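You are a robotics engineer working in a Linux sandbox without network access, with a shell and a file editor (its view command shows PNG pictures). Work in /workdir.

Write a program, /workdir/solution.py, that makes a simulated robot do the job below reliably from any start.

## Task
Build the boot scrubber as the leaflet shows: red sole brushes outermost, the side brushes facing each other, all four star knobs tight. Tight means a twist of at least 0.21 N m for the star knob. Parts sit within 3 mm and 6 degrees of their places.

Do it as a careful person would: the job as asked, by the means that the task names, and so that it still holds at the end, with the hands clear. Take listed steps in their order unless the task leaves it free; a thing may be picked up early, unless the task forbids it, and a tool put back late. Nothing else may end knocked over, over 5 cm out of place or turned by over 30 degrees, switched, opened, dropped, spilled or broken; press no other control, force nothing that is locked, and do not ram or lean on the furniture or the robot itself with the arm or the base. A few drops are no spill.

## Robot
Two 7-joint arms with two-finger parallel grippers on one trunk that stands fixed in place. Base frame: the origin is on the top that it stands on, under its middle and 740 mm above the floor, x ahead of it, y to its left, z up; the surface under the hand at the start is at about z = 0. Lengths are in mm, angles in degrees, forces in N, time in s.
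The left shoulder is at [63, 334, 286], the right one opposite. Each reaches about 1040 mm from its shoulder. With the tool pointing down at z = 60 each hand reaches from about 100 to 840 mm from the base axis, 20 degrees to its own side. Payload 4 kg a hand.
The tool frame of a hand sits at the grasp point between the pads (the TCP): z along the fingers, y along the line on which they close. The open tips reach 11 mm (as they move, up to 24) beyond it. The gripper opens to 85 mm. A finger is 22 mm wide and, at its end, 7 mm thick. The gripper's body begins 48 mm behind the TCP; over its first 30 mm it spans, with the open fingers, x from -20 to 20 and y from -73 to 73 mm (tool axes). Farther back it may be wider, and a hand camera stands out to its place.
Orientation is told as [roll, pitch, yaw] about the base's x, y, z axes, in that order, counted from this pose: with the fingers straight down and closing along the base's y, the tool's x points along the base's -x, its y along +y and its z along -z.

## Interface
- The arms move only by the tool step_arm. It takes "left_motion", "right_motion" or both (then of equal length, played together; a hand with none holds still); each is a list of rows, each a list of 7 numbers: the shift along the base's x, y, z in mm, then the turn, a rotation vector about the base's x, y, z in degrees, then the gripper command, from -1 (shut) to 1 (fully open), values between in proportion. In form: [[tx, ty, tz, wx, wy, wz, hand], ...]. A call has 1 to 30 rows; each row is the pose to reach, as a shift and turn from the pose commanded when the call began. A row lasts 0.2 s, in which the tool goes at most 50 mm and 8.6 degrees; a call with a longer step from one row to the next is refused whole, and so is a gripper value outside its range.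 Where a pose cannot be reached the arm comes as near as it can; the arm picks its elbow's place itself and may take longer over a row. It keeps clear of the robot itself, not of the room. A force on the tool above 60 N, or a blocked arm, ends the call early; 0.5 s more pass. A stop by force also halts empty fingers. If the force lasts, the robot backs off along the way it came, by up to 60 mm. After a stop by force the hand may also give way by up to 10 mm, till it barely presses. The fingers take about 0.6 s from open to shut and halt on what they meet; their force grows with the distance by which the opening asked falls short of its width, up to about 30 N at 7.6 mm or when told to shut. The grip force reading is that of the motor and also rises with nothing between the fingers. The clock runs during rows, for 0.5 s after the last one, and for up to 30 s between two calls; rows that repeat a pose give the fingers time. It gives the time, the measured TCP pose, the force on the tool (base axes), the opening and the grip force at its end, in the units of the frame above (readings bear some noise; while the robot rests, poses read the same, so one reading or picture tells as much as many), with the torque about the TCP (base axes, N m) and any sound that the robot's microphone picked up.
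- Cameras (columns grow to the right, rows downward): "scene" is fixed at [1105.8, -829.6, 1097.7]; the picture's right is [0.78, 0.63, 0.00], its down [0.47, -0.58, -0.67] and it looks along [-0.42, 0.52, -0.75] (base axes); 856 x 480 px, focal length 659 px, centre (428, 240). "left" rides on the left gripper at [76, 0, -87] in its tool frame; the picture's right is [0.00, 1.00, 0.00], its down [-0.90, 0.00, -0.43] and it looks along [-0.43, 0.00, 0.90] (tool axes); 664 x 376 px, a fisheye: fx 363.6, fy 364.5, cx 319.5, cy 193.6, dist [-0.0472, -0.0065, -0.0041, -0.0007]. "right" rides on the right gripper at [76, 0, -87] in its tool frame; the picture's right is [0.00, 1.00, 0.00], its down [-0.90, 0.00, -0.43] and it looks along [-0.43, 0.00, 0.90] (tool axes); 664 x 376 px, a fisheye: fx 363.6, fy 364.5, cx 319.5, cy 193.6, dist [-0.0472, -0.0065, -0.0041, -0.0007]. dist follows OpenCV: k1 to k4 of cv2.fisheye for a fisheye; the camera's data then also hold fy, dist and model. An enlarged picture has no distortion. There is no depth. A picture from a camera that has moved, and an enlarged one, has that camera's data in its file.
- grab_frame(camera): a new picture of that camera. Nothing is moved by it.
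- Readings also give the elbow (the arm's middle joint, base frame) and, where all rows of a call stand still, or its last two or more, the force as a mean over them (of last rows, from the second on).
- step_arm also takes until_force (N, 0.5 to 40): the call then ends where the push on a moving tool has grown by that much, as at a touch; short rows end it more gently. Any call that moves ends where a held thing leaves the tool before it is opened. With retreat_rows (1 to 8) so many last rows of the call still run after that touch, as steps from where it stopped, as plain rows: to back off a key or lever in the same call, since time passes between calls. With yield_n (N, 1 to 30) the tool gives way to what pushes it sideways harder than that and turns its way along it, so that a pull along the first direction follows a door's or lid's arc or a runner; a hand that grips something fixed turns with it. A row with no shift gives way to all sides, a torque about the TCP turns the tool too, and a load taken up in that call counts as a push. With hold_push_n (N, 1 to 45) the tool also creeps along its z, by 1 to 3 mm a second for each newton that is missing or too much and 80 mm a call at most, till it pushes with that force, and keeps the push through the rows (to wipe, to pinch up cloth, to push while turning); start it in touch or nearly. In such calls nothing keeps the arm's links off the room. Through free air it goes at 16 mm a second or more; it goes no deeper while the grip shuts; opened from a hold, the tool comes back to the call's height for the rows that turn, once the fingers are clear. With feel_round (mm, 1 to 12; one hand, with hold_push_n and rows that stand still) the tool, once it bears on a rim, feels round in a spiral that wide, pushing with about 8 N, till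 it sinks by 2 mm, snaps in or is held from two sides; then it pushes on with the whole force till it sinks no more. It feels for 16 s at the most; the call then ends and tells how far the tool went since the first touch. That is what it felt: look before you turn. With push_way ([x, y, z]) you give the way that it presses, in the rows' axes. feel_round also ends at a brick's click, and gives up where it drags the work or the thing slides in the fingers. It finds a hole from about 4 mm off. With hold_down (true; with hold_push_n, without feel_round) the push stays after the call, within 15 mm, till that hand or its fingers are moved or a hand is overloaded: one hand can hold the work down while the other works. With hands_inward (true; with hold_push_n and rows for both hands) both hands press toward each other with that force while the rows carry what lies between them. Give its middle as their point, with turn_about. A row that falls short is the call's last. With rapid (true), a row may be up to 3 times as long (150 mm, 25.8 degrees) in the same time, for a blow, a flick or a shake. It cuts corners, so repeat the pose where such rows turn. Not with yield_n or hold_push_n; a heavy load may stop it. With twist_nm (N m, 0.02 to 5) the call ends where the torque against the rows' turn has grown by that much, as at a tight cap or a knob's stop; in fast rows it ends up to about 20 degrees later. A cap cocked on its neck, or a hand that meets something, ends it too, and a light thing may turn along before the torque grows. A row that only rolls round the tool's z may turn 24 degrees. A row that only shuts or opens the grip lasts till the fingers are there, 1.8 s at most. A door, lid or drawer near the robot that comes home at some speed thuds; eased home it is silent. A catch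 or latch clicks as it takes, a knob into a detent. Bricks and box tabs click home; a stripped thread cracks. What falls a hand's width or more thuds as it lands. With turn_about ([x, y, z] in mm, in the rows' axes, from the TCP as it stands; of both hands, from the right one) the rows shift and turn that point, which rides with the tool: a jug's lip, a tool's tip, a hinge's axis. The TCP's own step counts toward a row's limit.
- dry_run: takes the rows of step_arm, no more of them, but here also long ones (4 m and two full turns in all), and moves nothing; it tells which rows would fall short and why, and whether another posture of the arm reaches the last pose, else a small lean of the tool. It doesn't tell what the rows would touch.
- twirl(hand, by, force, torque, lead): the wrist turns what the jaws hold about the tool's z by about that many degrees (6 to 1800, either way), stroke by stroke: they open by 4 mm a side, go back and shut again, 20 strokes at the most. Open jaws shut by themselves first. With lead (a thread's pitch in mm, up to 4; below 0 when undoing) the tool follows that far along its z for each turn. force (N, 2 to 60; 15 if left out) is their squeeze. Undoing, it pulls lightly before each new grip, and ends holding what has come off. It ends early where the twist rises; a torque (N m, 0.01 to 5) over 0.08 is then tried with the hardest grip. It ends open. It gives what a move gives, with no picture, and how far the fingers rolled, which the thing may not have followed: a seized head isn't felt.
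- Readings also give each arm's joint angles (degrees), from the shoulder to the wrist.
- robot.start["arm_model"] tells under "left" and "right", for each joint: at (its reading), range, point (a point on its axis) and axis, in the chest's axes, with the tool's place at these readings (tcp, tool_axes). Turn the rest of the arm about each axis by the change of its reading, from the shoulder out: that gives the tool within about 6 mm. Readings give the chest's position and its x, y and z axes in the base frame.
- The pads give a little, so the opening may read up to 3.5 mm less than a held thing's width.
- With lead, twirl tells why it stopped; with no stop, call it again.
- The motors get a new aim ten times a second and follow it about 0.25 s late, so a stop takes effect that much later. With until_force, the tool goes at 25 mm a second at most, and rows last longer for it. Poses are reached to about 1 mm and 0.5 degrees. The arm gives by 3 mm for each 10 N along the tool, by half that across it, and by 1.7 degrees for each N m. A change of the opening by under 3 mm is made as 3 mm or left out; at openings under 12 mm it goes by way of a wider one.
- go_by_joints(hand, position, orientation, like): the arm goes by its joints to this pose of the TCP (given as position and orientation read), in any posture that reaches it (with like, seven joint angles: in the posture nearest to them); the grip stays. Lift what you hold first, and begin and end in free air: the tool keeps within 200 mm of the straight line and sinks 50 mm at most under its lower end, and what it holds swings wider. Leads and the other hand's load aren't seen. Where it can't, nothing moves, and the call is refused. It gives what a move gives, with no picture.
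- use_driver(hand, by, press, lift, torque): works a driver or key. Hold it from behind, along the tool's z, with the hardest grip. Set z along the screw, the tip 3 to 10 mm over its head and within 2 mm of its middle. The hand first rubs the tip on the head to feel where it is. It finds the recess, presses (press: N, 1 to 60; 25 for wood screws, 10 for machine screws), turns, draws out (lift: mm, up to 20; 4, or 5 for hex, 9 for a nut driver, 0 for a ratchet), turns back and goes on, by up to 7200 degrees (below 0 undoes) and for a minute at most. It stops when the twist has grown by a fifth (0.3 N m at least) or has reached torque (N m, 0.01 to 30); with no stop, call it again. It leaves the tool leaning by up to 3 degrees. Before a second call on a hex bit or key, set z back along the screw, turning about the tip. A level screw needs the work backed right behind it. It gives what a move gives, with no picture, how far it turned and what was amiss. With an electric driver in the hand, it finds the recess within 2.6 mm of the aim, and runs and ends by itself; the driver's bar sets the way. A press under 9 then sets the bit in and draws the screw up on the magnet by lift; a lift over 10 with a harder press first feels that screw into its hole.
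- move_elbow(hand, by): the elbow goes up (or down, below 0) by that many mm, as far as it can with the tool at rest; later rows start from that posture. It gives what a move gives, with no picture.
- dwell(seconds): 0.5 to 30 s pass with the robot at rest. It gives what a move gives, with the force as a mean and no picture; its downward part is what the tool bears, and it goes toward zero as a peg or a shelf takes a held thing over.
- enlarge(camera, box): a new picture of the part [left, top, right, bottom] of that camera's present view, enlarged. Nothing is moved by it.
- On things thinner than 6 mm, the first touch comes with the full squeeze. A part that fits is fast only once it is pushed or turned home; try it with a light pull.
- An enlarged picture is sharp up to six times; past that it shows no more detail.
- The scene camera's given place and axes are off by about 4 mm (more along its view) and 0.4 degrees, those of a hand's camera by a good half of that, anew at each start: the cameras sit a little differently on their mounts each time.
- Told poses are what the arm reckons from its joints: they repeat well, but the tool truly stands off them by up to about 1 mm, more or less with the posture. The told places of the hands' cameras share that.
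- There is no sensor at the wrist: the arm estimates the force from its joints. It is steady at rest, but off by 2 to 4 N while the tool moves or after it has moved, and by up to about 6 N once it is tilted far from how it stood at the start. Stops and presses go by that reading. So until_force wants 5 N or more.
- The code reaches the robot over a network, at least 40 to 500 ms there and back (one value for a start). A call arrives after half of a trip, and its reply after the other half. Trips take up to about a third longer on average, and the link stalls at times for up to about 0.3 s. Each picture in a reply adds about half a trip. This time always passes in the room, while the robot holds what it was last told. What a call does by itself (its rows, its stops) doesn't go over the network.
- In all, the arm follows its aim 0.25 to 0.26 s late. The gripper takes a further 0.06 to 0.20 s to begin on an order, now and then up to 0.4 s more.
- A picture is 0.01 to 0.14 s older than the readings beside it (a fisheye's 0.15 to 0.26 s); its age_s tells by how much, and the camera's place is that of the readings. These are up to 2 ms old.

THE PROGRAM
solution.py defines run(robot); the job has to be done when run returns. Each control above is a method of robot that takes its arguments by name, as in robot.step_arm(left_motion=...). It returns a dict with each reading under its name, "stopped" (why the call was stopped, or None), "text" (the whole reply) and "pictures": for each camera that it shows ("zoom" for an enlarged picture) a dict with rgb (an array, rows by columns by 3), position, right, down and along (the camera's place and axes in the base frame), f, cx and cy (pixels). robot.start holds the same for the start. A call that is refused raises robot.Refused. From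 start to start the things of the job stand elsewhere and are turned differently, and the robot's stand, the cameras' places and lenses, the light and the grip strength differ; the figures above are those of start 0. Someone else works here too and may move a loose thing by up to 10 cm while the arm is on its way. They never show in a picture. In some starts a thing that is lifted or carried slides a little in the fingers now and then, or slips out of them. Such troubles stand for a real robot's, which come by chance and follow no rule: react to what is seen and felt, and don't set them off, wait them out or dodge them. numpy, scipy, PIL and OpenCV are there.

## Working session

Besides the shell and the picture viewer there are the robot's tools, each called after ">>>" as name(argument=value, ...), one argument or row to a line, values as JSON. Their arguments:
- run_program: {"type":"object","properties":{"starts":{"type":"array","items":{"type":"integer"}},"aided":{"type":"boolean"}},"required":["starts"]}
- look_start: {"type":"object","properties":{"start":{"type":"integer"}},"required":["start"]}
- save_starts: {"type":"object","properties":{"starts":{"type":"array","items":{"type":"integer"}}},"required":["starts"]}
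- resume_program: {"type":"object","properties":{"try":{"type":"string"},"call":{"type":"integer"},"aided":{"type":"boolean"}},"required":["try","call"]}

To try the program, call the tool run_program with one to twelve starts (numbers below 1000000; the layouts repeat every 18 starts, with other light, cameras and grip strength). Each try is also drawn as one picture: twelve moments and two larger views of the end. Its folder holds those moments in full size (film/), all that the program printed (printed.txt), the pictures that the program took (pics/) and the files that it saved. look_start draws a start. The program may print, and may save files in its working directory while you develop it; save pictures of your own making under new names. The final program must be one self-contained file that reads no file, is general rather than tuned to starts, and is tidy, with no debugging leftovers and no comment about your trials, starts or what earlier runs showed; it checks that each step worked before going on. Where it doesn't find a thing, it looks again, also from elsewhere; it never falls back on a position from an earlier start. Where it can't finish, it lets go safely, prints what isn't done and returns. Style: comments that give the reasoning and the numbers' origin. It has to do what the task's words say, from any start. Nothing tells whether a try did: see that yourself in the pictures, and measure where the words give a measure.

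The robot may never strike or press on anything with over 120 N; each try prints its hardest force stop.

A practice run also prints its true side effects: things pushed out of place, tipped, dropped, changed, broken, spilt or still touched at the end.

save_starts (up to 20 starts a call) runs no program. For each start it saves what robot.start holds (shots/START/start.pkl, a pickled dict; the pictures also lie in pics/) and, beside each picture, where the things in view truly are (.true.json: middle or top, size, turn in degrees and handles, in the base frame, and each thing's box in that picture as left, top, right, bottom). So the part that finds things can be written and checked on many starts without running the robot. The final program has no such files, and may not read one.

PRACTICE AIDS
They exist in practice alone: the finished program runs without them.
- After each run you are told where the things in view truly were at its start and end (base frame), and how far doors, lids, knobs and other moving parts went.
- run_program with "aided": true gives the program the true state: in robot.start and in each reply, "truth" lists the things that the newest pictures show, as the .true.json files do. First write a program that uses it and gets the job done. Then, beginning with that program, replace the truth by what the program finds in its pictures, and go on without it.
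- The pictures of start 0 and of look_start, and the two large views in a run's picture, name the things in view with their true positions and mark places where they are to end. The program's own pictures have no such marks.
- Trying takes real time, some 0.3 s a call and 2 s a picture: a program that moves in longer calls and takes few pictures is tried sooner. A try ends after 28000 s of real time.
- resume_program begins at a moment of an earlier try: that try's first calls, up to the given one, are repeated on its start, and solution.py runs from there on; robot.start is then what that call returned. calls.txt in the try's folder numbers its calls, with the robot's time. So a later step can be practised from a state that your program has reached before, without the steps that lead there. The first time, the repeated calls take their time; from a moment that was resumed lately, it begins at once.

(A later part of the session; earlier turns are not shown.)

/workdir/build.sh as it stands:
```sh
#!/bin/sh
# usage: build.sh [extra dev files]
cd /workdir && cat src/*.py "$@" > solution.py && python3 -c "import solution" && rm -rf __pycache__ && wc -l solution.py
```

>>> run_program(
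  starts=[100,101,102,103,104,105,106,107,108,109,110,111],
)

```text
start 100: the program ran to its end; ended at 1966 s after 790 calls; force stops 0; side effects: none; picture: runs/027_start100/film.png
truly, at the start (base frame, mm): scrubber plate middle [511.0, -23.0, 53.0], turned 91.0 degrees; red sole brush middle [549.0, -301.0, 24.0], turned 87.0 degrees; black sole brush middle [607.0, -304.0, 24.0], turned 87.0 degrees; black sole brush middle [414.0, -291.0, 24.0], turned -92.0 degrees; red sole brush middle [491.0, -298.0, 24.0], turned 87.0 degrees; scraper bar middle [377.0, -295.0, 27.0], turned 87.0 degrees; clamp bar middle [626.0, 263.0, 17.0], turned 88.0 degrees; side brush middle [496.0, 267.0, 23.0], turned 88.0 degrees; scraper bar middle [337.0, -293.0, 27.0], turned 87.0 degrees; clamp bar middle [572.0, 265.0, 17.0], turned 88.0 degrees; side brush middle [396.0, 270.0, 23.0], turned 88.0 degrees; spacer sleeve middle [592.0, -454.0, 20.0], turned 87.0 degrees; spacer sleeve middle [522.0, -450.0, 20.0], turned 87.0 degrees; spacer sleeve middle [452.0, -446.0, 20.0], turned 87.0 degrees; spacer sleeve middle [382.0, -443.0, 20.0], turned 87.0 degrees; star knob middle [620.0, 421.0, 14.0], turned 88.0 degrees
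truly, at the end (base frame, mm): scrubber plate middle [511.0, -23.0, 53.0], turned 91.0 degrees; red sole brush middle [443.0, -23.0, 28.0], turned 91.0 degrees; black sole brush middle [488.0, -23.0, 28.0], turned 91.0 degrees; black sole brush middle [535.0, -22.0, 28.0], turned -89.0 degrees; red sole brush middle [580.0, -22.0, 28.0], turned 91.0 degrees; scraper bar middle [389.0, -24.0, 31.0], turned 91.0 degrees; clamp bar middle [510.0, 70.0, 27.0], turned -180.0 degrees; side brush middle [512.0, -99.0, 79.0], turned 1.0 degrees; scraper bar middle [635.0, -22.0, 31.0], turned 91.0 degrees; clamp bar middle [513.0, -116.0, 27.0], turned -180.0 degrees; side brush middle [510.0, 54.0, 79.0], turned -179.0 degrees; spacer sleeve middle [610.0, 71.0, 46.0], turned 31.0 degrees; spacer sleeve middle [410.0, 70.0, 46.0], turned 43.0 degrees; spacer sleeve middle [613.0, -114.0, 46.0], turned 16.0 degrees; spacer sleeve middle [412.0, -116.0, 46.0], turned 26.0 degrees; star knob middle [413.0, -117.0, 106.0], turned -91.0 degrees
The boot scrubber is built.

start 101: the program ran to its end; ended at 1923 s after 821 calls; force stops 0; side effects: none; picture: runs/027_start101/film.png
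truly, at the start (base frame, mm): scrubber plate middle [513.0, 34.0, 53.0], turned 92.0 degrees; red sole brush middle [558.0, -238.0, 24.0], turned 90.0 degrees; black sole brush middle [616.0, -238.0, 24.0], turned 90.0 degrees; black sole brush middle [442.0, -238.0, 24.0], turned 90.0 degrees; red sole brush middle [500.0, -238.0, 24.0], turned 90.0 degrees; scraper bar middle [386.0, -241.0, 27.0], turned 90.0 degrees; clamp bar middle [620.0, 324.0, 17.0], turned 91.0 degrees; side brush middle [490.0, 322.0, 23.0], turned 91.0 degrees; scraper bar middle [346.0, -241.0, 27.0], turned 90.0 degrees; clamp bar middle [566.0, 323.0, 17.0], turned 91.0 degrees; side brush middle [390.0, 320.0, 23.0], turned 91.0 degrees; spacer sleeve middle [609.0, -388.0, 20.0], turned 90.0 degrees; spacer sleeve middle [539.0, -388.0, 20.0], turned 90.0 degrees; spacer sleeve middle [469.0, -388.0, 20.0], turned 90.0 degrees; spacer sleeve middle [399.0, -388.0, 20.0], turned 90.0 degrees; star knob middle [607.0, 482.0, 14.0], turned 91.0 degrees
truly, at the end (base frame, mm): scrubber plate middle [513.0, 34.0, 53.0], turned 92.0 degrees; red sole brush middle [444.0, 32.0, 28.0], turned 92.0 degrees; black sole brush middle [490.0, 33.0, 28.0], turned 92.0 degrees; black sole brush middle [536.0, 35.0, 28.0], turned 92.0 degrees; red sole brush middle [582.0, 36.0, 28.0], turned 92.0 degrees; scraper bar middle [390.0, 30.0, 31.0], turned 92.0 degrees; clamp bar middle [511.0, 127.0, 27.0], turned -178.0 degrees; side brush middle [511.0, 111.0, 79.0], turned -178.0 degrees; scraper bar middle [636.0, 37.0, 31.0], turned 92.0 degrees; clamp bar middle [516.0, -60.0, 27.0], turned -178.0 degrees; side brush middle [516.0, -43.0, 79.0], turned 2.0 degrees; spacer sleeve middle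 [610.0, 129.0, 46.0], turned 37.0 degrees; spacer sleeve middle [410.0, 124.0, 46.0], turned 50.0 degrees; spacer sleeve middle [617.0, -56.0, 46.0], turned 0.0 degrees; spacer sleeve middle [417.0, -62.0, 46.0], turned 34.0 degrees; star knob middle [416.0, -62.0, 106.0], turned -105.0 degrees
The boot scrubber is built.

start 102: the program ran to its end; ended at 1996 s after 876 calls; force stops 0; side effects: none; picture: runs/027_start102/film.png
truly, at the start (base frame, mm): scrubber plate middle [524.0, -17.0, 53.0], turned 90.0 degrees; red sole brush middle [541.0, -292.0, 24.0], turned 91.0 degrees; black sole brush middle [599.0, -291.0, 24.0], turned 91.0 degrees; black sole brush middle [425.0, -293.0, 24.0], turned 91.0 degrees; red sole brush middle [483.0, -293.0, 24.0], turned 91.0 degrees; scraper bar middle [369.0, -297.0, 27.0], turned 91.0 degrees; clamp bar middle [610.0, 292.0, 17.0], turned 94.0 degrees; side brush middle [480.0, 282.0, 23.0], turned 94.0 degrees; scraper bar middle [329.0, -298.0, 27.0], turned 91.0 degrees; clamp bar middle [556.0, 288.0, 17.0], turned 94.0 degrees; side brush middle [381.0, 274.0, 23.0], turned 94.0 degrees; spacer sleeve middle [594.0, -441.0, 20.0], turned 91.0 degrees; spacer sleeve middle [524.0, -442.0, 20.0], turned 91.0 degrees; spacer sleeve middle [454.0, -443.0, 20.0], turned 91.0 degrees; spacer sleeve middle [384.0, -444.0, 20.0], turned 91.0 degrees; star knob middle [588.0, 449.0, 14.0], turned 94.0 degrees
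truly, at the end (base frame, mm): scrubber plate middle [524.0, -17.0, 53.0], turned 90.0 degrees; red sole brush middle [593.0, -16.0, 28.0], turned 90.0 degrees; black sole brush middle [501.0, -16.0, 28.0], turned 90.0 degrees; black sole brush middle [547.0, -16.0, 28.0], turned 90.0 degrees; red sole brush middle [455.0, -16.0, 28.0], turned 90.0 degrees; scraper bar middle [646.0, -16.0, 31.0], turned 90.0 degrees; clamp bar middle [524.0, -110.0, 27.0], turned 180.0 degrees; side brush middle [524.0, -93.0, 79.0], turned 0.0 degrees; scraper bar middle [401.0, -17.0, 31.0], turned 90.0 degrees; clamp bar middle [524.0, 77.0, 27.0], turned -180.0 degrees; side brush middle [524.0, 60.0, 79.0], turned -180.0 degrees; spacer sleeve middle [624.0, 76.0, 46.0], turned 37.0 degrees; spacer sleeve middle [424.0, 76.0, 46.0], turned 50.0 degrees; spacer sleeve middle [623.0, -109.0, 46.0], turned 22.0 degrees; spacer sleeve middle [424.0, -110.0, 46.0], turned 32.0 degrees; star knob middle [624.0, -110.0, 106.0], turned 131.0 degrees
Part 6 of 18: the scraper bar doesn't go in.
Part 6 of 18: the scraper bar doesn't go in.
The boot scrubber is built.

start 103: the program ran to its end; ended at 2176 s after 772 calls; force stops 0; side effects: none; picture: runs/027_start103/film.png
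truly, at the start (base frame, mm): scrubber plate middle [570.0, -53.0, 53.0], turned 89.0 degrees; red sole brush middle [615.0, -317.0, 24.0], turned 91.0 degrees; black sole brush middle [673.0, -315.0, 24.0], turned 91.0 degrees; black sole brush middle [499.0, -320.0, 24.0], turned 91.0 degrees; red sole brush middle [557.0, -318.0, 24.0], turned 91.0 degrees; scraper bar middle [443.0, -324.0, 27.0], turned 91.0 degrees; clamp bar middle [674.0, 239.0, 17.0], turned 93.0 degrees; side brush middle [545.0, 232.0, 23.0], turned 93.0 degrees; scraper bar middle [403.0, -325.0, 27.0], turned 91.0 degrees; clamp bar middle [621.0, 236.0, 17.0], turned 93.0 degrees; side brush middle [445.0, 227.0, 23.0], turned 93.0 degrees; spacer sleeve middle [670.0, -465.0, 20.0], turned 91.0 degrees; spacer sleeve middle [600.0, -467.0, 20.0], turned 91.0 degrees; spacer sleeve middle [530.0, -469.0, 20.0], turned 91.0 degrees; spacer sleeve middle [460.0, -471.0, 20.0], turned 91.0 degrees; star knob middle [656.0, 396.0, 14.0], turned 93.0 degrees
truly, at the end (base frame, mm): scrubber plate middle [570.0, -53.0, 53.0], turned 89.0 degrees; red sole brush middle [501.0, -52.0, 28.0], turned 90.0 degrees; black sole brush middle [547.0, -52.0, 28.0], turned 89.0 degrees; black sole brush middle [593.0, -53.0, 28.0], turned 89.0 degrees; red sole brush middle [639.0, -54.0, 28.0], turned 89.0 degrees; scraper bar middle [693.0, -55.0, 31.0], turned 89.0 degrees; clamp bar middle [571.0, 39.0, 27.0], turned 179.0 degrees; side brush middle [569.0, -130.0, 79.0], turned -1.0 degrees; scraper bar middle [447.0, -52.0, 31.0], turned 89.0 degrees; clamp bar middle [570.0, -147.0, 27.0], turned 179.0 degrees; side brush middle [571.0, 24.0, 79.0], turned 179.0 degrees; spacer sleeve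 middle [671.0, 38.0, 46.0], turned 33.0 degrees; spacer sleeve middle [471.0, 41.0, 46.0], turned 46.0 degrees; spacer sleeve middle [669.0, -147.0, 46.0], turned 20.0 degrees; spacer sleeve middle [468.0, -145.0, 46.0], turned 28.0 degrees; star knob middle [469.0, -145.0, 106.0], turned -99.0 degrees
The boot scrubber is built.

start 104: the program ran to its end; ended at 1998 s after 811 calls; force stops 0; side effects: none; picture: runs/027_start104/film.png
truly, at the start (base frame, mm): scrubber plate middle [504.0, 50.0, 53.0], turned 89.0 degrees; red sole brush middle [555.0, -255.0, 24.0], turned 92.0 degrees; black sole brush middle [613.0, -253.0, 24.0], turned 92.0 degrees; black sole brush middle [439.0, -259.0, 24.0], turned 92.0 degrees; red sole brush middle [497.0, -257.0, 24.0], turned 92.0 degrees; scraper bar middle [383.0, -264.0, 27.0], turned 92.0 degrees; clamp bar middle [612.0, 329.0, 17.0], turned 90.0 degrees; side brush middle [482.0, 329.0, 23.0], turned 90.0 degrees; scraper bar middle [343.0, -266.0, 27.0], turned 92.0 degrees; clamp bar middle [558.0, 329.0, 17.0], turned 90.0 degrees; side brush middle [382.0, 329.0, 23.0], turned 90.0 degrees; spacer sleeve middle [612.0, -403.0, 20.0], turned 92.0 degrees; spacer sleeve middle [542.0, -405.0, 20.0], turned 92.0 degrees; spacer sleeve middle [472.0, -408.0, 20.0], turned 92.0 degrees; spacer sleeve middle [402.0, -411.0, 20.0], turned 92.0 degrees; star knob middle [602.0, 487.0, 14.0], turned 90.0 degrees
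truly, at the end (base frame, mm): scrubber plate middle [504.0, 50.0, 53.0], turned 89.0 degrees; red sole brush middle [436.0, 52.0, 28.0], turned 89.0 degrees; black sole brush middle [482.0, 51.0, 28.0], turned 89.0 degrees; black sole brush middle [528.0, 50.0, 28.0], turned 89.0 degrees; red sole brush middle [573.0, 49.0, 28.0], turned 89.0 degrees; scraper bar middle [627.0, 48.0, 31.0], turned 89.0 degrees; clamp bar middle [504.0, -43.0, 27.0], turned 179.0 degrees; side brush middle [503.0, -26.0, 79.0], turned -1.0 degrees; scraper bar middle [381.0, 53.0, 31.0], turned 89.0 degrees; clamp bar middle [505.0, 143.0, 27.0], turned 179.0 degrees; side brush middle [506.0, 127.0, 79.0], turned 179.0 degrees; spacer sleeve middle [606.0, 140.0, 46.0], turned 46.0 degrees; spacer sleeve middle [406.0, 144.0, 46.0], turned 59.0 degrees; spacer sleeve middle [603.0, -44.0, 46.0], turned 32.0 degrees; spacer sleeve middle [403.0, -41.0, 46.0], turned 45.0 degrees; star knob middle [406.0, 145.0, 106.0], turned -63.0 degrees
The boot scrubber is built.

start 105: the program ran to its end; ended at 1924 s after 795 calls; force stops 0; side effects: none; picture: runs/027_start105/film.png
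truly, at the start (base frame, mm): scrubber plate middle [559.0, -12.0, 53.0], turned 88.0 degrees; red sole brush middle [592.0, -285.0, 24.0], turned 87.0 degrees; black sole brush middle [650.0, -288.0, 24.0], turned 87.0 degrees; black sole brush middle [476.0, -280.0, 24.0], turned 87.0 degrees; red sole brush middle [534.0, -282.0, 24.0], turned 87.0 degrees; scraper bar middle [420.0, -280.0, 27.0], turned 87.0 degrees; clamp bar middle [658.0, 260.0, 17.0], turned 90.0 degrees; side brush middle [528.0, 260.0, 23.0], turned 90.0 degrees; scraper bar middle [380.0, -278.0, 27.0], turned 87.0 degrees; clamp bar middle [604.0, 260.0, 17.0], turned 90.0 degrees; side brush middle [428.0, 260.0, 23.0], turned 90.0 degrees; spacer sleeve middle [636.0, -437.0, 20.0], turned 87.0 degrees; spacer sleeve middle [566.0, -434.0, 20.0], turned 87.0 degrees; spacer sleeve middle [496.0, -431.0, 20.0], turned 87.0 degrees; spacer sleeve middle [426.0, -428.0, 20.0], turned 87.0 degrees; star knob middle [648.0, 418.0, 14.0], turned 90.0 degrees
truly, at the end (base frame, mm): scrubber plate middle [559.0, -12.0, 53.0], turned 88.0 degrees; red sole brush middle [491.0, -10.0, 28.0], turned 88.0 degrees; black sole brush middle [536.0, -11.0, 28.0], turned 88.0 degrees; black sole brush middle [583.0, -13.0, 28.0], turned 88.0 degrees; red sole brush middle [628.0, -15.0, 28.0], turned 88.0 degrees; scraper bar middle [437.0, -7.0, 31.0], turned 88.0 degrees; clamp bar middle [562.0, 80.0, 27.0], turned 178.0 degrees; side brush middle [557.0, -89.0, 79.0], turned -2.0 degrees; scraper bar middle [682.0, -16.0, 31.0], turned 88.0 degrees; clamp bar middle [557.0, -106.0, 27.0], turned 178.0 degrees; side brush middle [562.0, 64.0, 79.0], turned 178.0 degrees; spacer sleeve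 middle [662.0, 77.0, 46.0], turned 33.0 degrees; spacer sleeve middle [462.0, 84.0, 46.0], turned 45.0 degrees; spacer sleeve middle [657.0, -109.0, 46.0], turned 20.0 degrees; spacer sleeve middle [457.0, -102.0, 46.0], turned 29.0 degrees; star knob middle [662.0, 77.0, 106.0], turned -167.0 degrees
The boot scrubber is built.

start 106: the program ran to its end; ended at 1863 s after 794 calls; force stops 0; side effects: none; picture: runs/027_start106/film.png
truly, at the start (base frame, mm): scrubber plate middle [513.0, -9.0, 53.0], turned 85.0 degrees; red sole brush middle [561.0, -311.0, 24.0], turned 87.0 degrees; black sole brush middle [619.0, -314.0, 24.0], turned 87.0 degrees; black sole brush middle [445.0, -305.0, 24.0], turned 87.0 degrees; red sole brush middle [503.0, -308.0, 24.0], turned 87.0 degrees; scraper bar middle [389.0, -305.0, 27.0], turned 87.0 degrees; clamp bar middle [616.0, 265.0, 17.0], turned 91.0 degrees; side brush middle [486.0, 263.0, 23.0], turned 91.0 degrees; scraper bar middle [349.0, -303.0, 27.0], turned 87.0 degrees; clamp bar middle [562.0, 264.0, 17.0], turned 91.0 degrees; side brush middle [386.0, 261.0, 23.0], turned 91.0 degrees; spacer sleeve middle [604.0, -463.0, 20.0], turned 87.0 degrees; spacer sleeve middle [534.0, -460.0, 20.0], turned 87.0 degrees; spacer sleeve middle [464.0, -456.0, 20.0], turned 87.0 degrees; spacer sleeve middle [394.0, -453.0, 20.0], turned 87.0 degrees; star knob middle [603.0, 423.0, 14.0], turned 91.0 degrees
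truly, at the end (base frame, mm): scrubber plate middle [514.0, -9.0, 53.0], turned 85.0 degrees; red sole brush middle [445.0, -2.0, 28.0], turned 85.0 degrees; black sole brush middle [491.0, -6.0, 28.0], turned 85.0 degrees; black sole brush middle [537.0, -10.0, 28.0], turned 85.0 degrees; red sole brush middle [582.0, -15.0, 28.0], turned 85.0 degrees; scraper bar middle [636.0, -20.0, 31.0], turned 85.0 degrees; clamp bar middle [521.0, 84.0, 27.0], turned 175.0 degrees; side brush middle [520.0, 68.0, 79.0], turned 175.0 degrees; scraper bar middle [391.0, 3.0, 31.0], turned 85.0 degrees; clamp bar middle [506.0, -102.0, 27.0], turned 175.0 degrees; side brush middle [507.0, -85.0, 79.0], turned -5.0 degrees; spacer sleeve middle [621.0, 75.0, 46.0], turned 40.0 degrees; spacer sleeve middle [422.0, 93.0, 46.0], turned 52.0 degrees; spacer sleeve middle [606.0, -110.0, 46.0], turned 25.0 degrees; spacer sleeve middle [407.0, -93.0, 46.0], turned 37.0 degrees; star knob middle [406.0, -93.0, 106.0], turned -83.0 degrees
The boot scrubber is built.

start 107: the program ran to its end; ended at 1864 s after 833 calls; force stops 0; side effects: none; picture: runs/027_start107/film.png
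truly, at the start (base frame, mm): scrubber plate middle [576.0, -8.0, 53.0], turned 86.0 degrees; red sole brush middle [653.0, -287.0, 24.0], turned 90.0 degrees; black sole brush middle [711.0, -287.0, 24.0], turned 90.0 degrees; black sole brush middle [537.0, -288.0, 24.0], turned 90.0 degrees; red sole brush middle [595.0, -288.0, 24.0], turned 90.0 degrees; scraper bar middle [481.0, -292.0, 27.0], turned 90.0 degrees; clamp bar middle [719.0, 274.0, 17.0], turned 92.0 degrees; side brush middle [589.0, 269.0, 23.0], turned 92.0 degrees; scraper bar middle [441.0, -292.0, 27.0], turned 90.0 degrees; clamp bar middle [665.0, 272.0, 17.0], turned 92.0 degrees; side brush middle [489.0, 265.0, 23.0], turned 92.0 degrees; spacer sleeve middle [705.0, -437.0, 20.0], turned 90.0 degrees; spacer sleeve middle [635.0, -437.0, 20.0], turned 90.0 degrees; spacer sleeve middle [565.0, -438.0, 20.0], turned 90.0 degrees; spacer sleeve middle [495.0, -439.0, 20.0], turned 90.0 degrees; star knob middle [702.0, 432.0, 14.0], turned 92.0 degrees
truly, at the end (base frame, mm): scrubber plate middle [576.0, -8.0, 53.0], turned 86.0 degrees; red sole brush middle [508.0, -3.0, 28.0], turned 86.0 degrees; black sole brush middle [553.0, -6.0, 28.0], turned 86.0 degrees; black sole brush middle [599.0, -10.0, 28.0], turned 86.0 degrees; red sole brush middle [645.0, -13.0, 28.0], turned 86.0 degrees; scraper bar middle [698.0, -17.0, 31.0], turned 86.0 degrees; clamp bar middle [582.0, 84.0, 27.0], turned 176.0 degrees; side brush middle [570.0, -85.0, 79.0], turned -4.0 degrees; scraper bar middle [453.0, 1.0, 31.0], turned 86.0 degrees; clamp bar middle [570.0, -101.0, 27.0], turned 176.0 degrees; side brush middle [581.0, 68.0, 79.0], turned 176.0 degrees; spacer sleeve middle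 [470.0, -95.0, 46.0], turned 38.0 degrees; spacer sleeve middle [670.0, -108.0, 46.0], turned 27.0 degrees; spacer sleeve middle [482.0, 91.0, 46.0], turned 51.0 degrees; spacer sleeve middle [681.0, 77.0, 46.0], turned 41.0 degrees; star knob middle [669.0, -108.0, 106.0], turned 150.0 degrees
Part 6 of 18: the scraper bar doesn't go in.
The boot scrubber is built.

start 108: the program ran to its end; ended at 2077 s after 799 calls; force stops 0; side effects: none; picture: runs/027_start108/film.png
truly, at the start (base frame, mm): scrubber plate middle [537.0, -67.0, 53.0], turned 91.0 degrees; red sole brush middle [588.0, -330.0, 24.0], turned 91.0 degrees; black sole brush middle [646.0, -330.0, 24.0], turned 91.0 degrees; black sole brush middle [472.0, -331.0, 24.0], turned 91.0 degrees; red sole brush middle [530.0, -331.0, 24.0], turned 91.0 degrees; scraper bar middle [416.0, -335.0, 27.0], turned 91.0 degrees; clamp bar middle [658.0, 210.0, 17.0], turned 90.0 degrees; side brush middle [528.0, 210.0, 23.0], turned 90.0 degrees; scraper bar middle [376.0, -335.0, 27.0], turned 91.0 degrees; clamp bar middle [604.0, 210.0, 17.0], turned 90.0 degrees; side brush middle [428.0, 210.0, 23.0], turned 90.0 degrees; spacer sleeve middle [641.0, -480.0, 20.0], turned 91.0 degrees; spacer sleeve middle [571.0, -480.0, 20.0], turned 91.0 degrees; spacer sleeve middle [501.0, -481.0, 20.0], turned 91.0 degrees; spacer sleeve middle [431.0, -482.0, 20.0], turned 91.0 degrees; star knob middle [648.0, 368.0, 14.0], turned 90.0 degrees
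truly, at the end (base frame, mm): scrubber plate middle [537.0, -66.0, 53.0], turned 91.0 degrees; red sole brush middle [468.0, -67.0, 28.0], turned 90.0 degrees; black sole brush middle [515.0, -66.0, 28.0], turned 91.0 degrees; black sole brush middle [561.0, -66.0, 28.0], turned 90.0 degrees; red sole brush middle [606.0, -65.0, 28.0], turned 91.0 degrees; scraper bar middle [660.0, -65.0, 31.0], turned 91.0 degrees; clamp bar middle [536.0, 26.0, 27.0], turned -179.0 degrees; side brush middle [538.0, -143.0, 79.0], turned 1.0 degrees; scraper bar middle [415.0, -67.0, 31.0], turned 91.0 degrees; clamp bar middle [539.0, -160.0, 27.0], turned -179.0 degrees; side brush middle [536.0, 10.0, 79.0], turned -179.0 degrees; spacer sleeve middle [636.0, 28.0, 46.0], turned 32.0 degrees; spacer sleeve middle [436.0, 25.0, 46.0], turned 43.0 degrees; spacer sleeve middle [639.0, -158.0, 46.0], turned 17.0 degrees; spacer sleeve middle [439.0, -160.0, 46.0], turned 24.0 degrees; star knob middle [438.0, -161.0, 106.0], turned -94.0 degrees
The boot scrubber is built.

start 109: the program ran to its end; ended at 1823 s after 744 calls; force stops 0; side effects: none; picture: runs/027_start109/film.png
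truly, at the start (base frame, mm): scrubber plate middle [496.0, -5.0, 53.0], turned 92.0 degrees; red sole brush middle [539.0, -280.0, 24.0], turned 89.0 degrees; black sole brush middle [597.0, -280.0, 24.0], turned 89.0 degrees; black sole brush middle [423.0, -278.0, 24.0], turned 89.0 degrees; red sole brush middle [481.0, -279.0, 24.0], turned 89.0 degrees; scraper bar middle [367.0, -280.0, 27.0], turned 89.0 degrees; clamp bar middle [608.0, 260.0, 17.0], turned 90.0 degrees; side brush middle [478.0, 260.0, 23.0], turned 90.0 degrees; scraper bar middle [327.0, -280.0, 27.0], turned 89.0 degrees; clamp bar middle [554.0, 260.0, 17.0], turned 90.0 degrees; side brush middle [378.0, 260.0, 23.0], turned 90.0 degrees; spacer sleeve middle [588.0, -430.0, 20.0], turned 89.0 degrees; spacer sleeve middle [518.0, -429.0, 20.0], turned 89.0 degrees; spacer sleeve middle [448.0, -428.0, 20.0], turned 89.0 degrees; spacer sleeve middle [378.0, -427.0, 20.0], turned 89.0 degrees; star knob middle [598.0, 418.0, 14.0], turned 90.0 degrees
truly, at the end (base frame, mm): scrubber plate middle [496.0, -5.0, 53.0], turned 92.0 degrees; red sole brush middle [565.0, -2.0, 28.0], turned 92.0 degrees; black sole brush middle [519.0, -3.0, 28.0], turned 92.0 degrees; black sole brush middle [473.0, -5.0, 28.0], turned 92.0 degrees; red sole brush middle [427.0, -7.0, 28.0], turned 92.0 degrees; scraper bar middle [619.0, -1.0, 31.0], turned 92.0 degrees; clamp bar middle [492.0, 88.0, 27.0], turned -178.0 degrees; side brush middle [498.0, -81.0, 79.0], turned 2.0 degrees; scraper bar middle [373.0, -8.0, 31.0], turned 92.0 degrees; clamp bar middle [499.0, -98.0, 27.0], turned -178.0 degrees; side brush middle [493.0, 72.0, 79.0], turned -178.0 degrees; spacer sleeve middle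 [598.0, -94.0, 46.0], turned 20.0 degrees; spacer sleeve middle [393.0, 85.0, 46.0], turned 47.0 degrees; spacer sleeve middle [593.0, 92.0, 46.0], turned 34.0 degrees; spacer sleeve middle [399.0, -100.0, 46.0], turned 31.0 degrees; star knob middle [599.0, -94.0, 106.0], turned -139.0 degrees
The boot scrubber is built.

start 110: the program ran to its end; ended at 1952 s after 862 calls; force stops 0; side effects: none; picture: runs/027_start110/film.png
truly, at the start (base frame, mm): scrubber plate middle [615.0, -11.0, 53.0], turned 92.0 degrees; red sole brush middle [662.0, -310.0, 24.0], turned 86.0 degrees; black sole brush middle [720.0, -314.0, 24.0], turned 86.0 degrees; black sole brush middle [546.0, -302.0, 24.0], turned 86.0 degrees; red sole brush middle [604.0, -306.0, 24.0], turned 86.0 degrees; scraper bar middle [490.0, -301.0, 27.0], turned 86.0 degrees; clamp bar middle [711.0, 289.0, 17.0], turned 93.0 degrees; side brush middle [581.0, 281.0, 23.0], turned 93.0 degrees; scraper bar middle [450.0, -298.0, 27.0], turned 86.0 degrees; clamp bar middle [657.0, 286.0, 17.0], turned 93.0 degrees; side brush middle [481.0, 275.0, 23.0], turned 93.0 degrees; spacer sleeve middle [702.0, -463.0, 20.0], turned 86.0 degrees; spacer sleeve middle [633.0, -458.0, 20.0], turned 86.0 degrees; spacer sleeve middle [563.0, -453.0, 20.0], turned 86.0 degrees; spacer sleeve middle [493.0, -449.0, 20.0], turned 86.0 degrees; star knob middle [692.0, 446.0, 14.0], turned 93.0 degrees
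truly, at the end (base frame, mm): scrubber plate middle [615.0, -11.0, 53.0], turned 92.0 degrees; red sole brush middle [547.0, -13.0, 28.0], turned 92.0 degrees; black sole brush middle [592.0, -11.0, 28.0], turned 92.0 degrees; black sole brush middle [638.0, -10.0, 28.0], turned 92.0 degrees; red sole brush middle [684.0, -9.0, 28.0], turned 92.0 degrees; scraper bar middle [492.0, -15.0, 31.0], turned 92.0 degrees; clamp bar middle [619.0, -104.0, 27.0], turned -178.0 degrees; side brush middle [618.0, -88.0, 79.0], turned 2.0 degrees; scraper bar middle [738.0, -8.0, 31.0], turned 92.0 degrees; clamp bar middle [612.0, 81.0, 27.0], turned -178.0 degrees; side brush middle [612.0, 65.0, 79.0], turned -178.0 degrees; spacer sleeve middle [711.0, 85.0, 46.0], turned 23.0 degrees; spacer sleeve middle [512.0, 79.0, 46.0], turned 33.0 degrees; spacer sleeve middle [718.0, -100.0, 46.0], turned 11.0 degrees; spacer sleeve middle [518.0, -107.0, 46.0], turned 18.0 degrees; star knob middle [518.0, -108.0, 106.0], turned -98.0 degrees
The boot scrubber is built.

start 111: the program ran to its end; ended at 2023 s after 882 calls; force stops 0; side effects: none; picture: runs/027_start111/film.png
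truly, at the start (base frame, mm): scrubber plate middle [570.0, 40.0, 53.0], turned 91.0 degrees; red sole brush middle [607.0, -259.0, 24.0], turned 89.0 degrees; black sole brush middle [665.0, -260.0, 24.0], turned 89.0 degrees; black sole brush middle [491.0, -257.0, 24.0], turned 89.0 degrees; red sole brush middle [549.0, -258.0, 24.0], turned 89.0 degrees; scraper bar middle [435.0, -259.0, 27.0], turned 89.0 degrees; clamp bar middle [670.0, 336.0, 17.0], turned 91.0 degrees; side brush middle [540.0, 334.0, 23.0], turned 91.0 degrees; scraper bar middle [395.0, -258.0, 27.0], turned 89.0 degrees; clamp bar middle [616.0, 335.0, 17.0], turned 91.0 degrees; side brush middle [440.0, 333.0, 23.0], turned 91.0 degrees; spacer sleeve middle [655.0, -410.0, 20.0], turned 89.0 degrees; spacer sleeve middle [585.0, -409.0, 20.0], turned 89.0 degrees; spacer sleeve middle [515.0, -407.0, 20.0], turned 89.0 degrees; spacer sleeve middle [445.0, -406.0, 20.0], turned 89.0 degrees; star knob middle [657.0, 494.0, 14.0], turned 91.0 degrees
truly, at the end (base frame, mm): scrubber plate middle [570.0, 40.0, 53.0], turned 91.0 degrees; red sole brush middle [501.0, 40.0, 28.0], turned 91.0 degrees; black sole brush middle [547.0, 40.0, 28.0], turned 91.0 degrees; black sole brush middle [593.0, 41.0, 28.0], turned 91.0 degrees; red sole brush middle [639.0, 41.0, 28.0], turned 91.0 degrees; scraper bar middle [692.0, 41.0, 31.0], turned 91.0 degrees; clamp bar middle [569.0, 133.0, 27.0], turned -180.0 degrees; side brush middle [571.0, -37.0, 79.0], turned 1.0 degrees; scraper bar middle [447.0, 38.0, 31.0], turned 91.0 degrees; clamp bar middle [571.0, -53.0, 27.0], turned -180.0 degrees; side brush middle [569.0, 117.0, 79.0], turned -180.0 degrees; spacer sleeve middle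 [668.0, 134.0, 46.0], turned 34.0 degrees; spacer sleeve middle [468.0, 132.0, 46.0], turned 45.0 degrees; spacer sleeve middle [671.0, -52.0, 46.0], turned 21.0 degrees; spacer sleeve middle [472.0, -55.0, 46.0], turned 30.0 degrees; star knob middle [671.0, -52.0, 106.0], turned 156.0 degrees
Part 13 of 18: the side brush has slid in the fingers.
The boot scrubber is built.
```

```bash
cd /workdir && md5sum solution.py && ls runs/027_start102 runs/027_start102/film; ls runs/027_start102/pics | wc -l; ls runs/027_start102/pics | tail -4; df -h . | tail -1
```

```text
eb3d7ad21df3955d7c1233aaa8c85b27  solution.py
runs/027_start102:
calls.txt
film
film.png
pics
printed.txt
solution.py

runs/027_start102/film:
00_0s.png
01_54s.png
02_100s.png
03_162s.png
04_254s.png
05_394s.png
06_642s.png
07_794s.png
08_1014s.png
09_1342s.png
10_1655s.png
11_1996s.png
398
934_zoom.json
934_zoom.png
941_zoom.json
941_zoom.png
/dev/vda        252G  3.0G   79G   4% /
```

View /workdir/runs/027_start102/film.png

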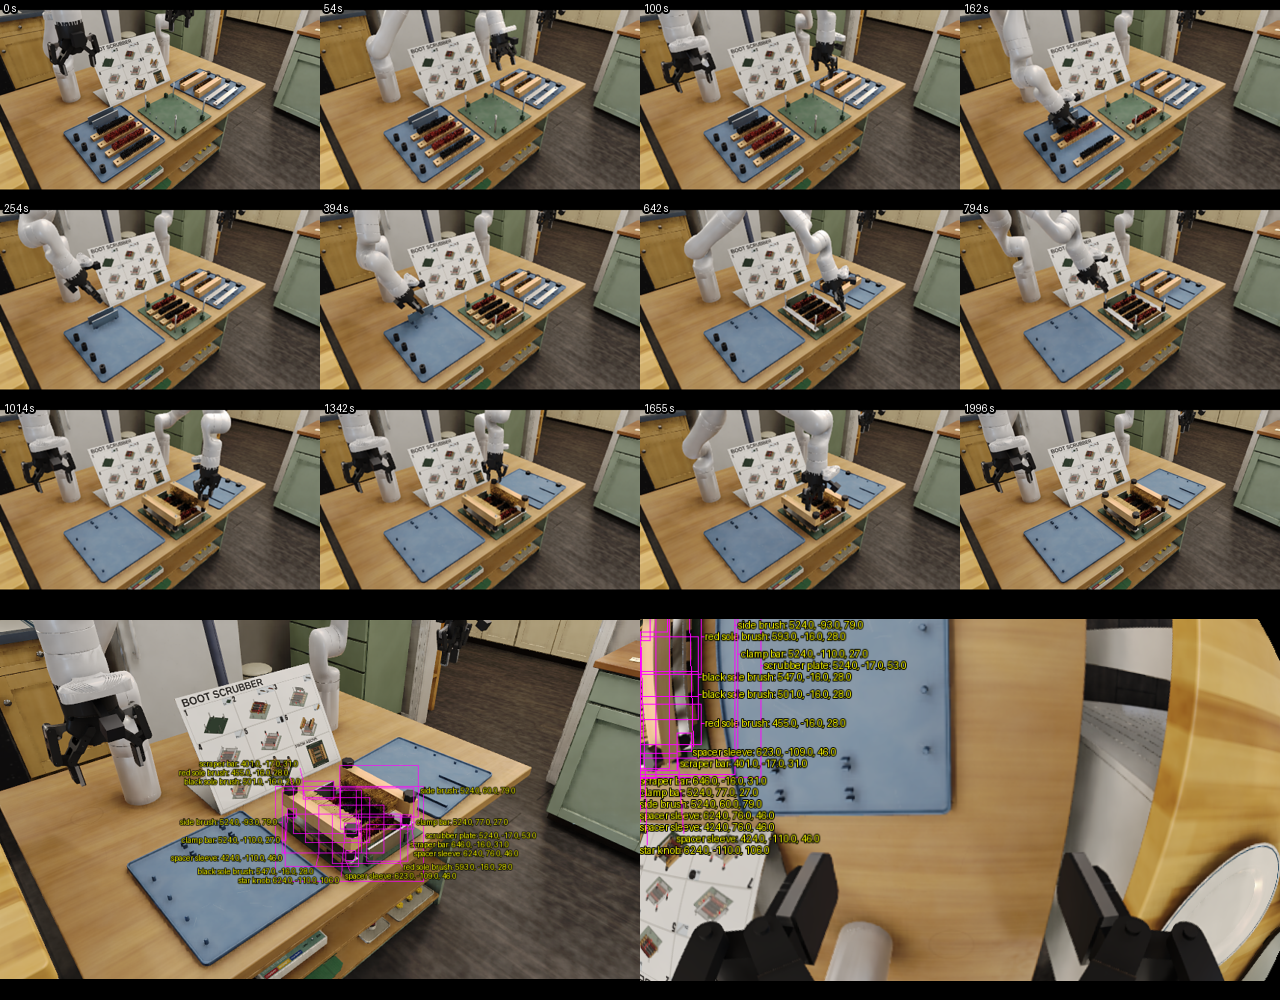

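```bash
cd /workdir && cat > dev/ends.py <<'EOF'
import sys,glob,cv2,numpy as np
ims=[]
for d in sorted(glob.glob(f'/workdir/runs/{sys.argv[1]}_*')):
    im=cv2.imread(sorted(glob.glob(d+'/film/11_*.png'))[0]); im0=cv2.imread(sorted(glob.glob(d+'/film/00_*.png'))[0]).astype(int)
    b,g,r=im0[...,0],im0[...,1],im0[...,2]
    m=((g>r*0.98)&(g>b*1.12)&(np.abs(im.astype(int)-im0).sum(2)>70)).astype(np.uint8)
    m=cv2.blur(m.astype(np.float32),(81,61)); y,x=np.unravel_index(m.argmax(),m.shape)
    x=int(np.clip(x,100,im.shape[1]-100)); y=int(np.clip(y-12,80,im.shape[0]-80))
    c=cv2.resize(im[y-80:y+80,x-100:x+100],None,fx=2,fy=2,interpolation=cv2.INTER_CUBIC)
    cv2.putText(c,d.split('start')[1],(5,22),0,.8,(0,255,255),2); ims.append(c)
while len(ims)%4: ims.append(0*ims[0])
cv2.imwrite('/workdir/pics/ends.png',np.vstack([np.hstack(ims[j:j+4]) for j in range(0,len(ims),4)]))
EOF
python3 dev/ends.py 027; for d in runs/027_*; do echo $(basename $d) twirls $(grep -c twirl $d/calls.txt); done | tr '\n' ';'
```

```text
027_start100 twirls 17;027_start101 twirls 19;027_start102 twirls 17;027_start103 twirls 16;027_start104 twirls 17;027_start105 twirls 20;027_start106 twirls 17;027_start107 twirls 17;027_start108 twirls 20;027_start109 twirls 16;027_start110 twirls 24;027_start111 twirls 18;
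```

View /workdir/pics/ends.png

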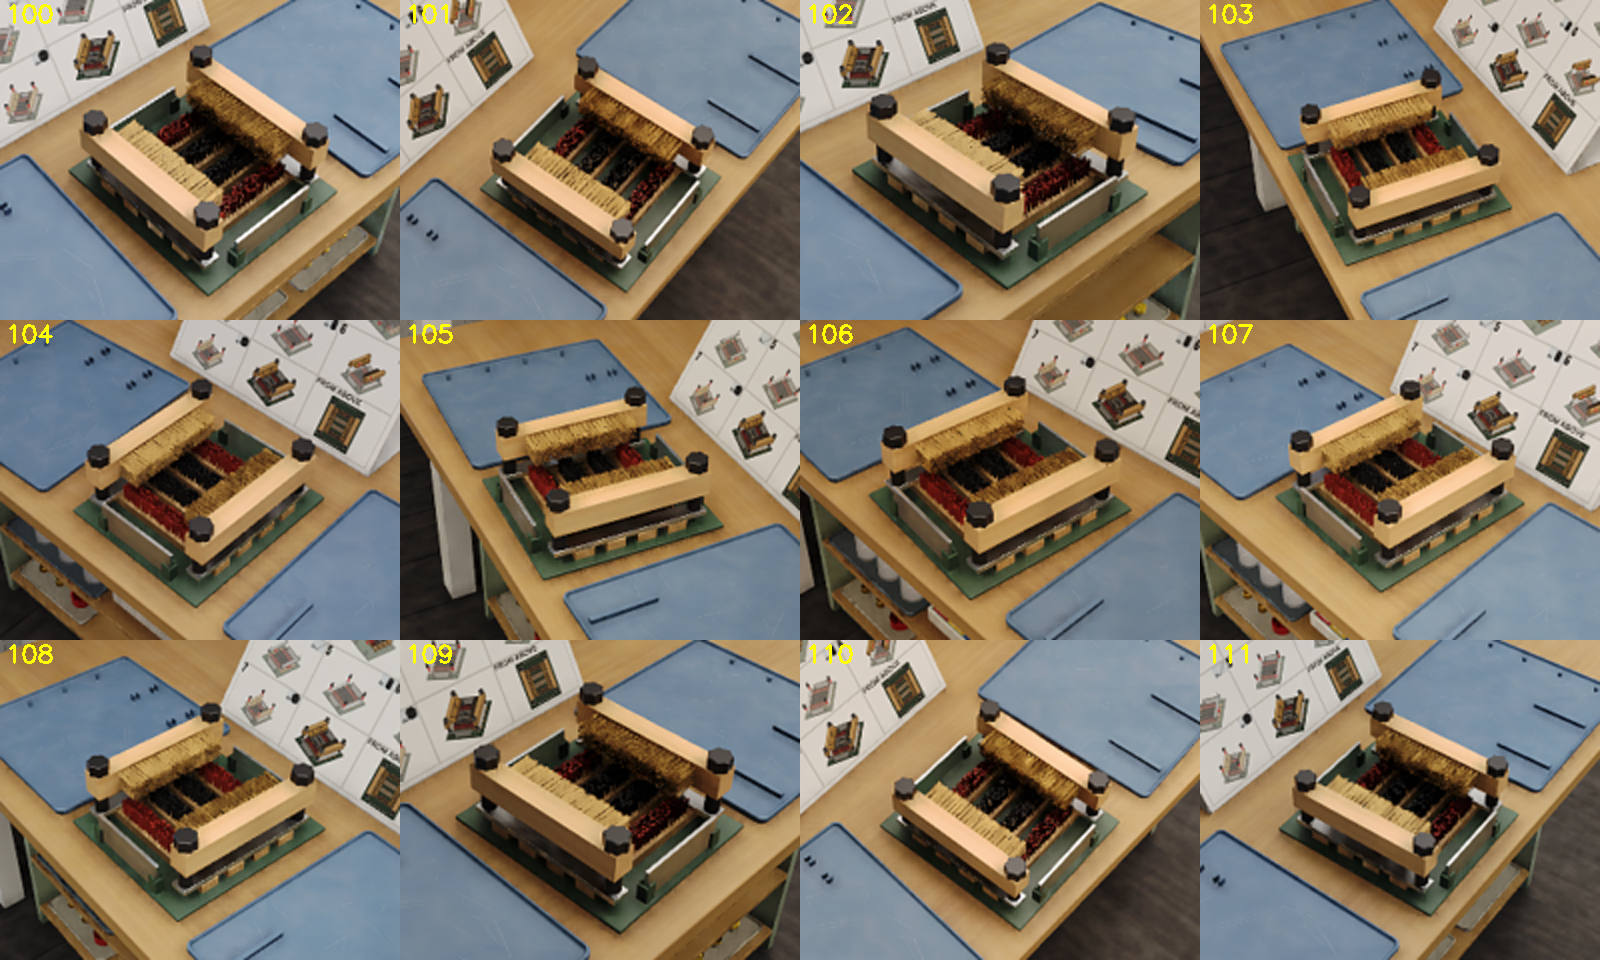

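```bash
cd /workdir && cp solution.py solution_027.py.bak && cat dev/stop6.py && ./build.sh dev/debug.py dev/stop6.py
```

```text
_inst = Job.install
def _i6(self, seat):
    if len(self.done) >= 6: raise SystemExit
    return _inst(self, seat)
Job.install = _i6
1446 solution.py
```

>>> run_program(
  starts=[102,107],
)

```text
start 102: the program ran to its end; ended at 314 s after 226 calls; force stops 0; side effects: none; picture: runs/028_start102/film.png
truly, at the start (base frame, mm): scrubber plate middle [524.0, -17.0, 53.0], turned 90.0 degrees; red sole brush middle [541.0, -292.0, 24.0], turned 91.0 degrees; black sole brush middle [599.0, -291.0, 24.0], turned 91.0 degrees; black sole brush middle [425.0, -293.0, 24.0], turned 91.0 degrees; red sole brush middle [483.0, -293.0, 24.0], turned 91.0 degrees; scraper bar middle [369.0, -297.0, 27.0], turned 91.0 degrees; clamp bar middle [610.0, 292.0, 17.0], turned 94.0 degrees; side brush middle [480.0, 282.0, 23.0], turned 94.0 degrees; scraper bar middle [329.0, -298.0, 27.0], turned 91.0 degrees; clamp bar middle [556.0, 288.0, 17.0], turned 94.0 degrees; side brush middle [381.0, 274.0, 23.0], turned 94.0 degrees; spacer sleeve middle [594.0, -441.0, 20.0], turned 91.0 degrees; spacer sleeve middle [524.0, -442.0, 20.0], turned 91.0 degrees; spacer sleeve middle [454.0, -443.0, 20.0], turned 91.0 degrees; spacer sleeve middle [384.0, -444.0, 20.0], turned 91.0 degrees; star knob middle [588.0, 449.0, 14.0], turned 94.0 degrees
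truly, at the end (base frame, mm): scrubber plate middle [524.0, -17.0, 53.0], turned 90.0 degrees; red sole brush middle [593.0, -16.0, 28.0], turned 90.0 degrees; black sole brush middle [501.0, -16.0, 28.0], turned 90.0 degrees; black sole brush middle [547.0, -16.0, 28.0], turned 90.0 degrees; red sole brush middle [455.0, -16.0, 28.0], turned 90.0 degrees; scraper bar middle [401.0, -16.0, 31.0], turned 90.0 degrees; clamp bar middle [610.0, 292.0, 17.0], turned 94.0 degrees; side brush middle [480.0, 282.0, 23.0], turned 94.0 degrees; scraper bar middle [647.0, -16.0, 31.0], turned 90.0 degrees; clamp bar middle [556.0, 288.0, 17.0], turned 94.0 degrees; side brush middle [381.0, 274.0, 23.0], turned 94.0 degrees; spacer sleeve middle [594.0, -441.0, 20.0], turned 91.0 degrees; spacer sleeve middle [524.0, -442.0, 20.0], turned 91.0 degrees; spacer sleeve middle [454.0, -443.0, 20.0], turned 91.0 degrees; spacer sleeve middle [384.0, -444.0, 20.0], turned 91.0 degrees; star knob middle [588.0, 449.0, 14.0], turned 94.0 degrees
done 6 calls 226 clock 314.0 real 351 cpu 20

start 107: the program ran to its end; ended at 439 s after 301 calls; force stops 0; side effects: none; picture: runs/028_start107/film.png
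truly, at the start (base frame, mm): scrubber plate middle [576.0, -8.0, 53.0], turned 86.0 degrees; red sole brush middle [653.0, -287.0, 24.0], turned 90.0 degrees; black sole brush middle [711.0, -287.0, 24.0], turned 90.0 degrees; black sole brush middle [537.0, -288.0, 24.0], turned 90.0 degrees; red sole brush middle [595.0, -288.0, 24.0], turned 90.0 degrees; scraper bar middle [481.0, -292.0, 27.0], turned 90.0 degrees; clamp bar middle [719.0, 274.0, 17.0], turned 92.0 degrees; side brush middle [589.0, 269.0, 23.0], turned 92.0 degrees; scraper bar middle [441.0, -292.0, 27.0], turned 90.0 degrees; clamp bar middle [665.0, 272.0, 17.0], turned 92.0 degrees; side brush middle [489.0, 265.0, 23.0], turned 92.0 degrees; spacer sleeve middle [705.0, -437.0, 20.0], turned 90.0 degrees; spacer sleeve middle [635.0, -437.0, 20.0], turned 90.0 degrees; spacer sleeve middle [565.0, -438.0, 20.0], turned 90.0 degrees; spacer sleeve middle [495.0, -439.0, 20.0], turned 90.0 degrees; star knob middle [702.0, 432.0, 14.0], turned 92.0 degrees
truly, at the end (base frame, mm): scrubber plate middle [576.0, -8.0, 53.0], turned 86.0 degrees; red sole brush middle [507.0, -4.0, 28.0], turned 86.0 degrees; black sole brush middle [553.0, -6.0, 28.0], turned 86.0 degrees; black sole brush middle [599.0, -10.0, 28.0], turned -94.0 degrees; red sole brush middle [645.0, -12.0, 28.0], turned 86.0 degrees; scraper bar middle [453.0, 0.0, 31.0], turned 86.0 degrees; clamp bar middle [719.0, 274.0, 17.0], turned 92.0 degrees; side brush middle [589.0, 269.0, 23.0], turned 92.0 degrees; scraper bar middle [698.0, -17.0, 31.0], turned 86.0 degrees; clamp bar middle [665.0, 272.0, 17.0], turned 92.0 degrees; side brush middle [489.0, 265.0, 23.0], turned 92.0 degrees; spacer sleeve middle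 [705.0, -437.0, 20.0], turned 90.0 degrees; spacer sleeve middle [635.0, -437.0, 20.0], turned 90.0 degrees; spacer sleeve middle [565.0, -438.0, 20.0], turned 90.0 degrees; spacer sleeve middle [495.0, -438.0, 20.0], turned 90.0 degrees; star knob middle [702.0, 432.0, 14.0], turned 92.0 degrees
Part 2 of 18: the black sole brush has slipped from the fingers.
Part 4 of 18: the right hand ended 259 mm short (stopped in row 4 (right hand): the held thing left the tool; the commanded pose is now the measured one).
done 6 calls 301 clock 439.2 real 499 cpu 47
```

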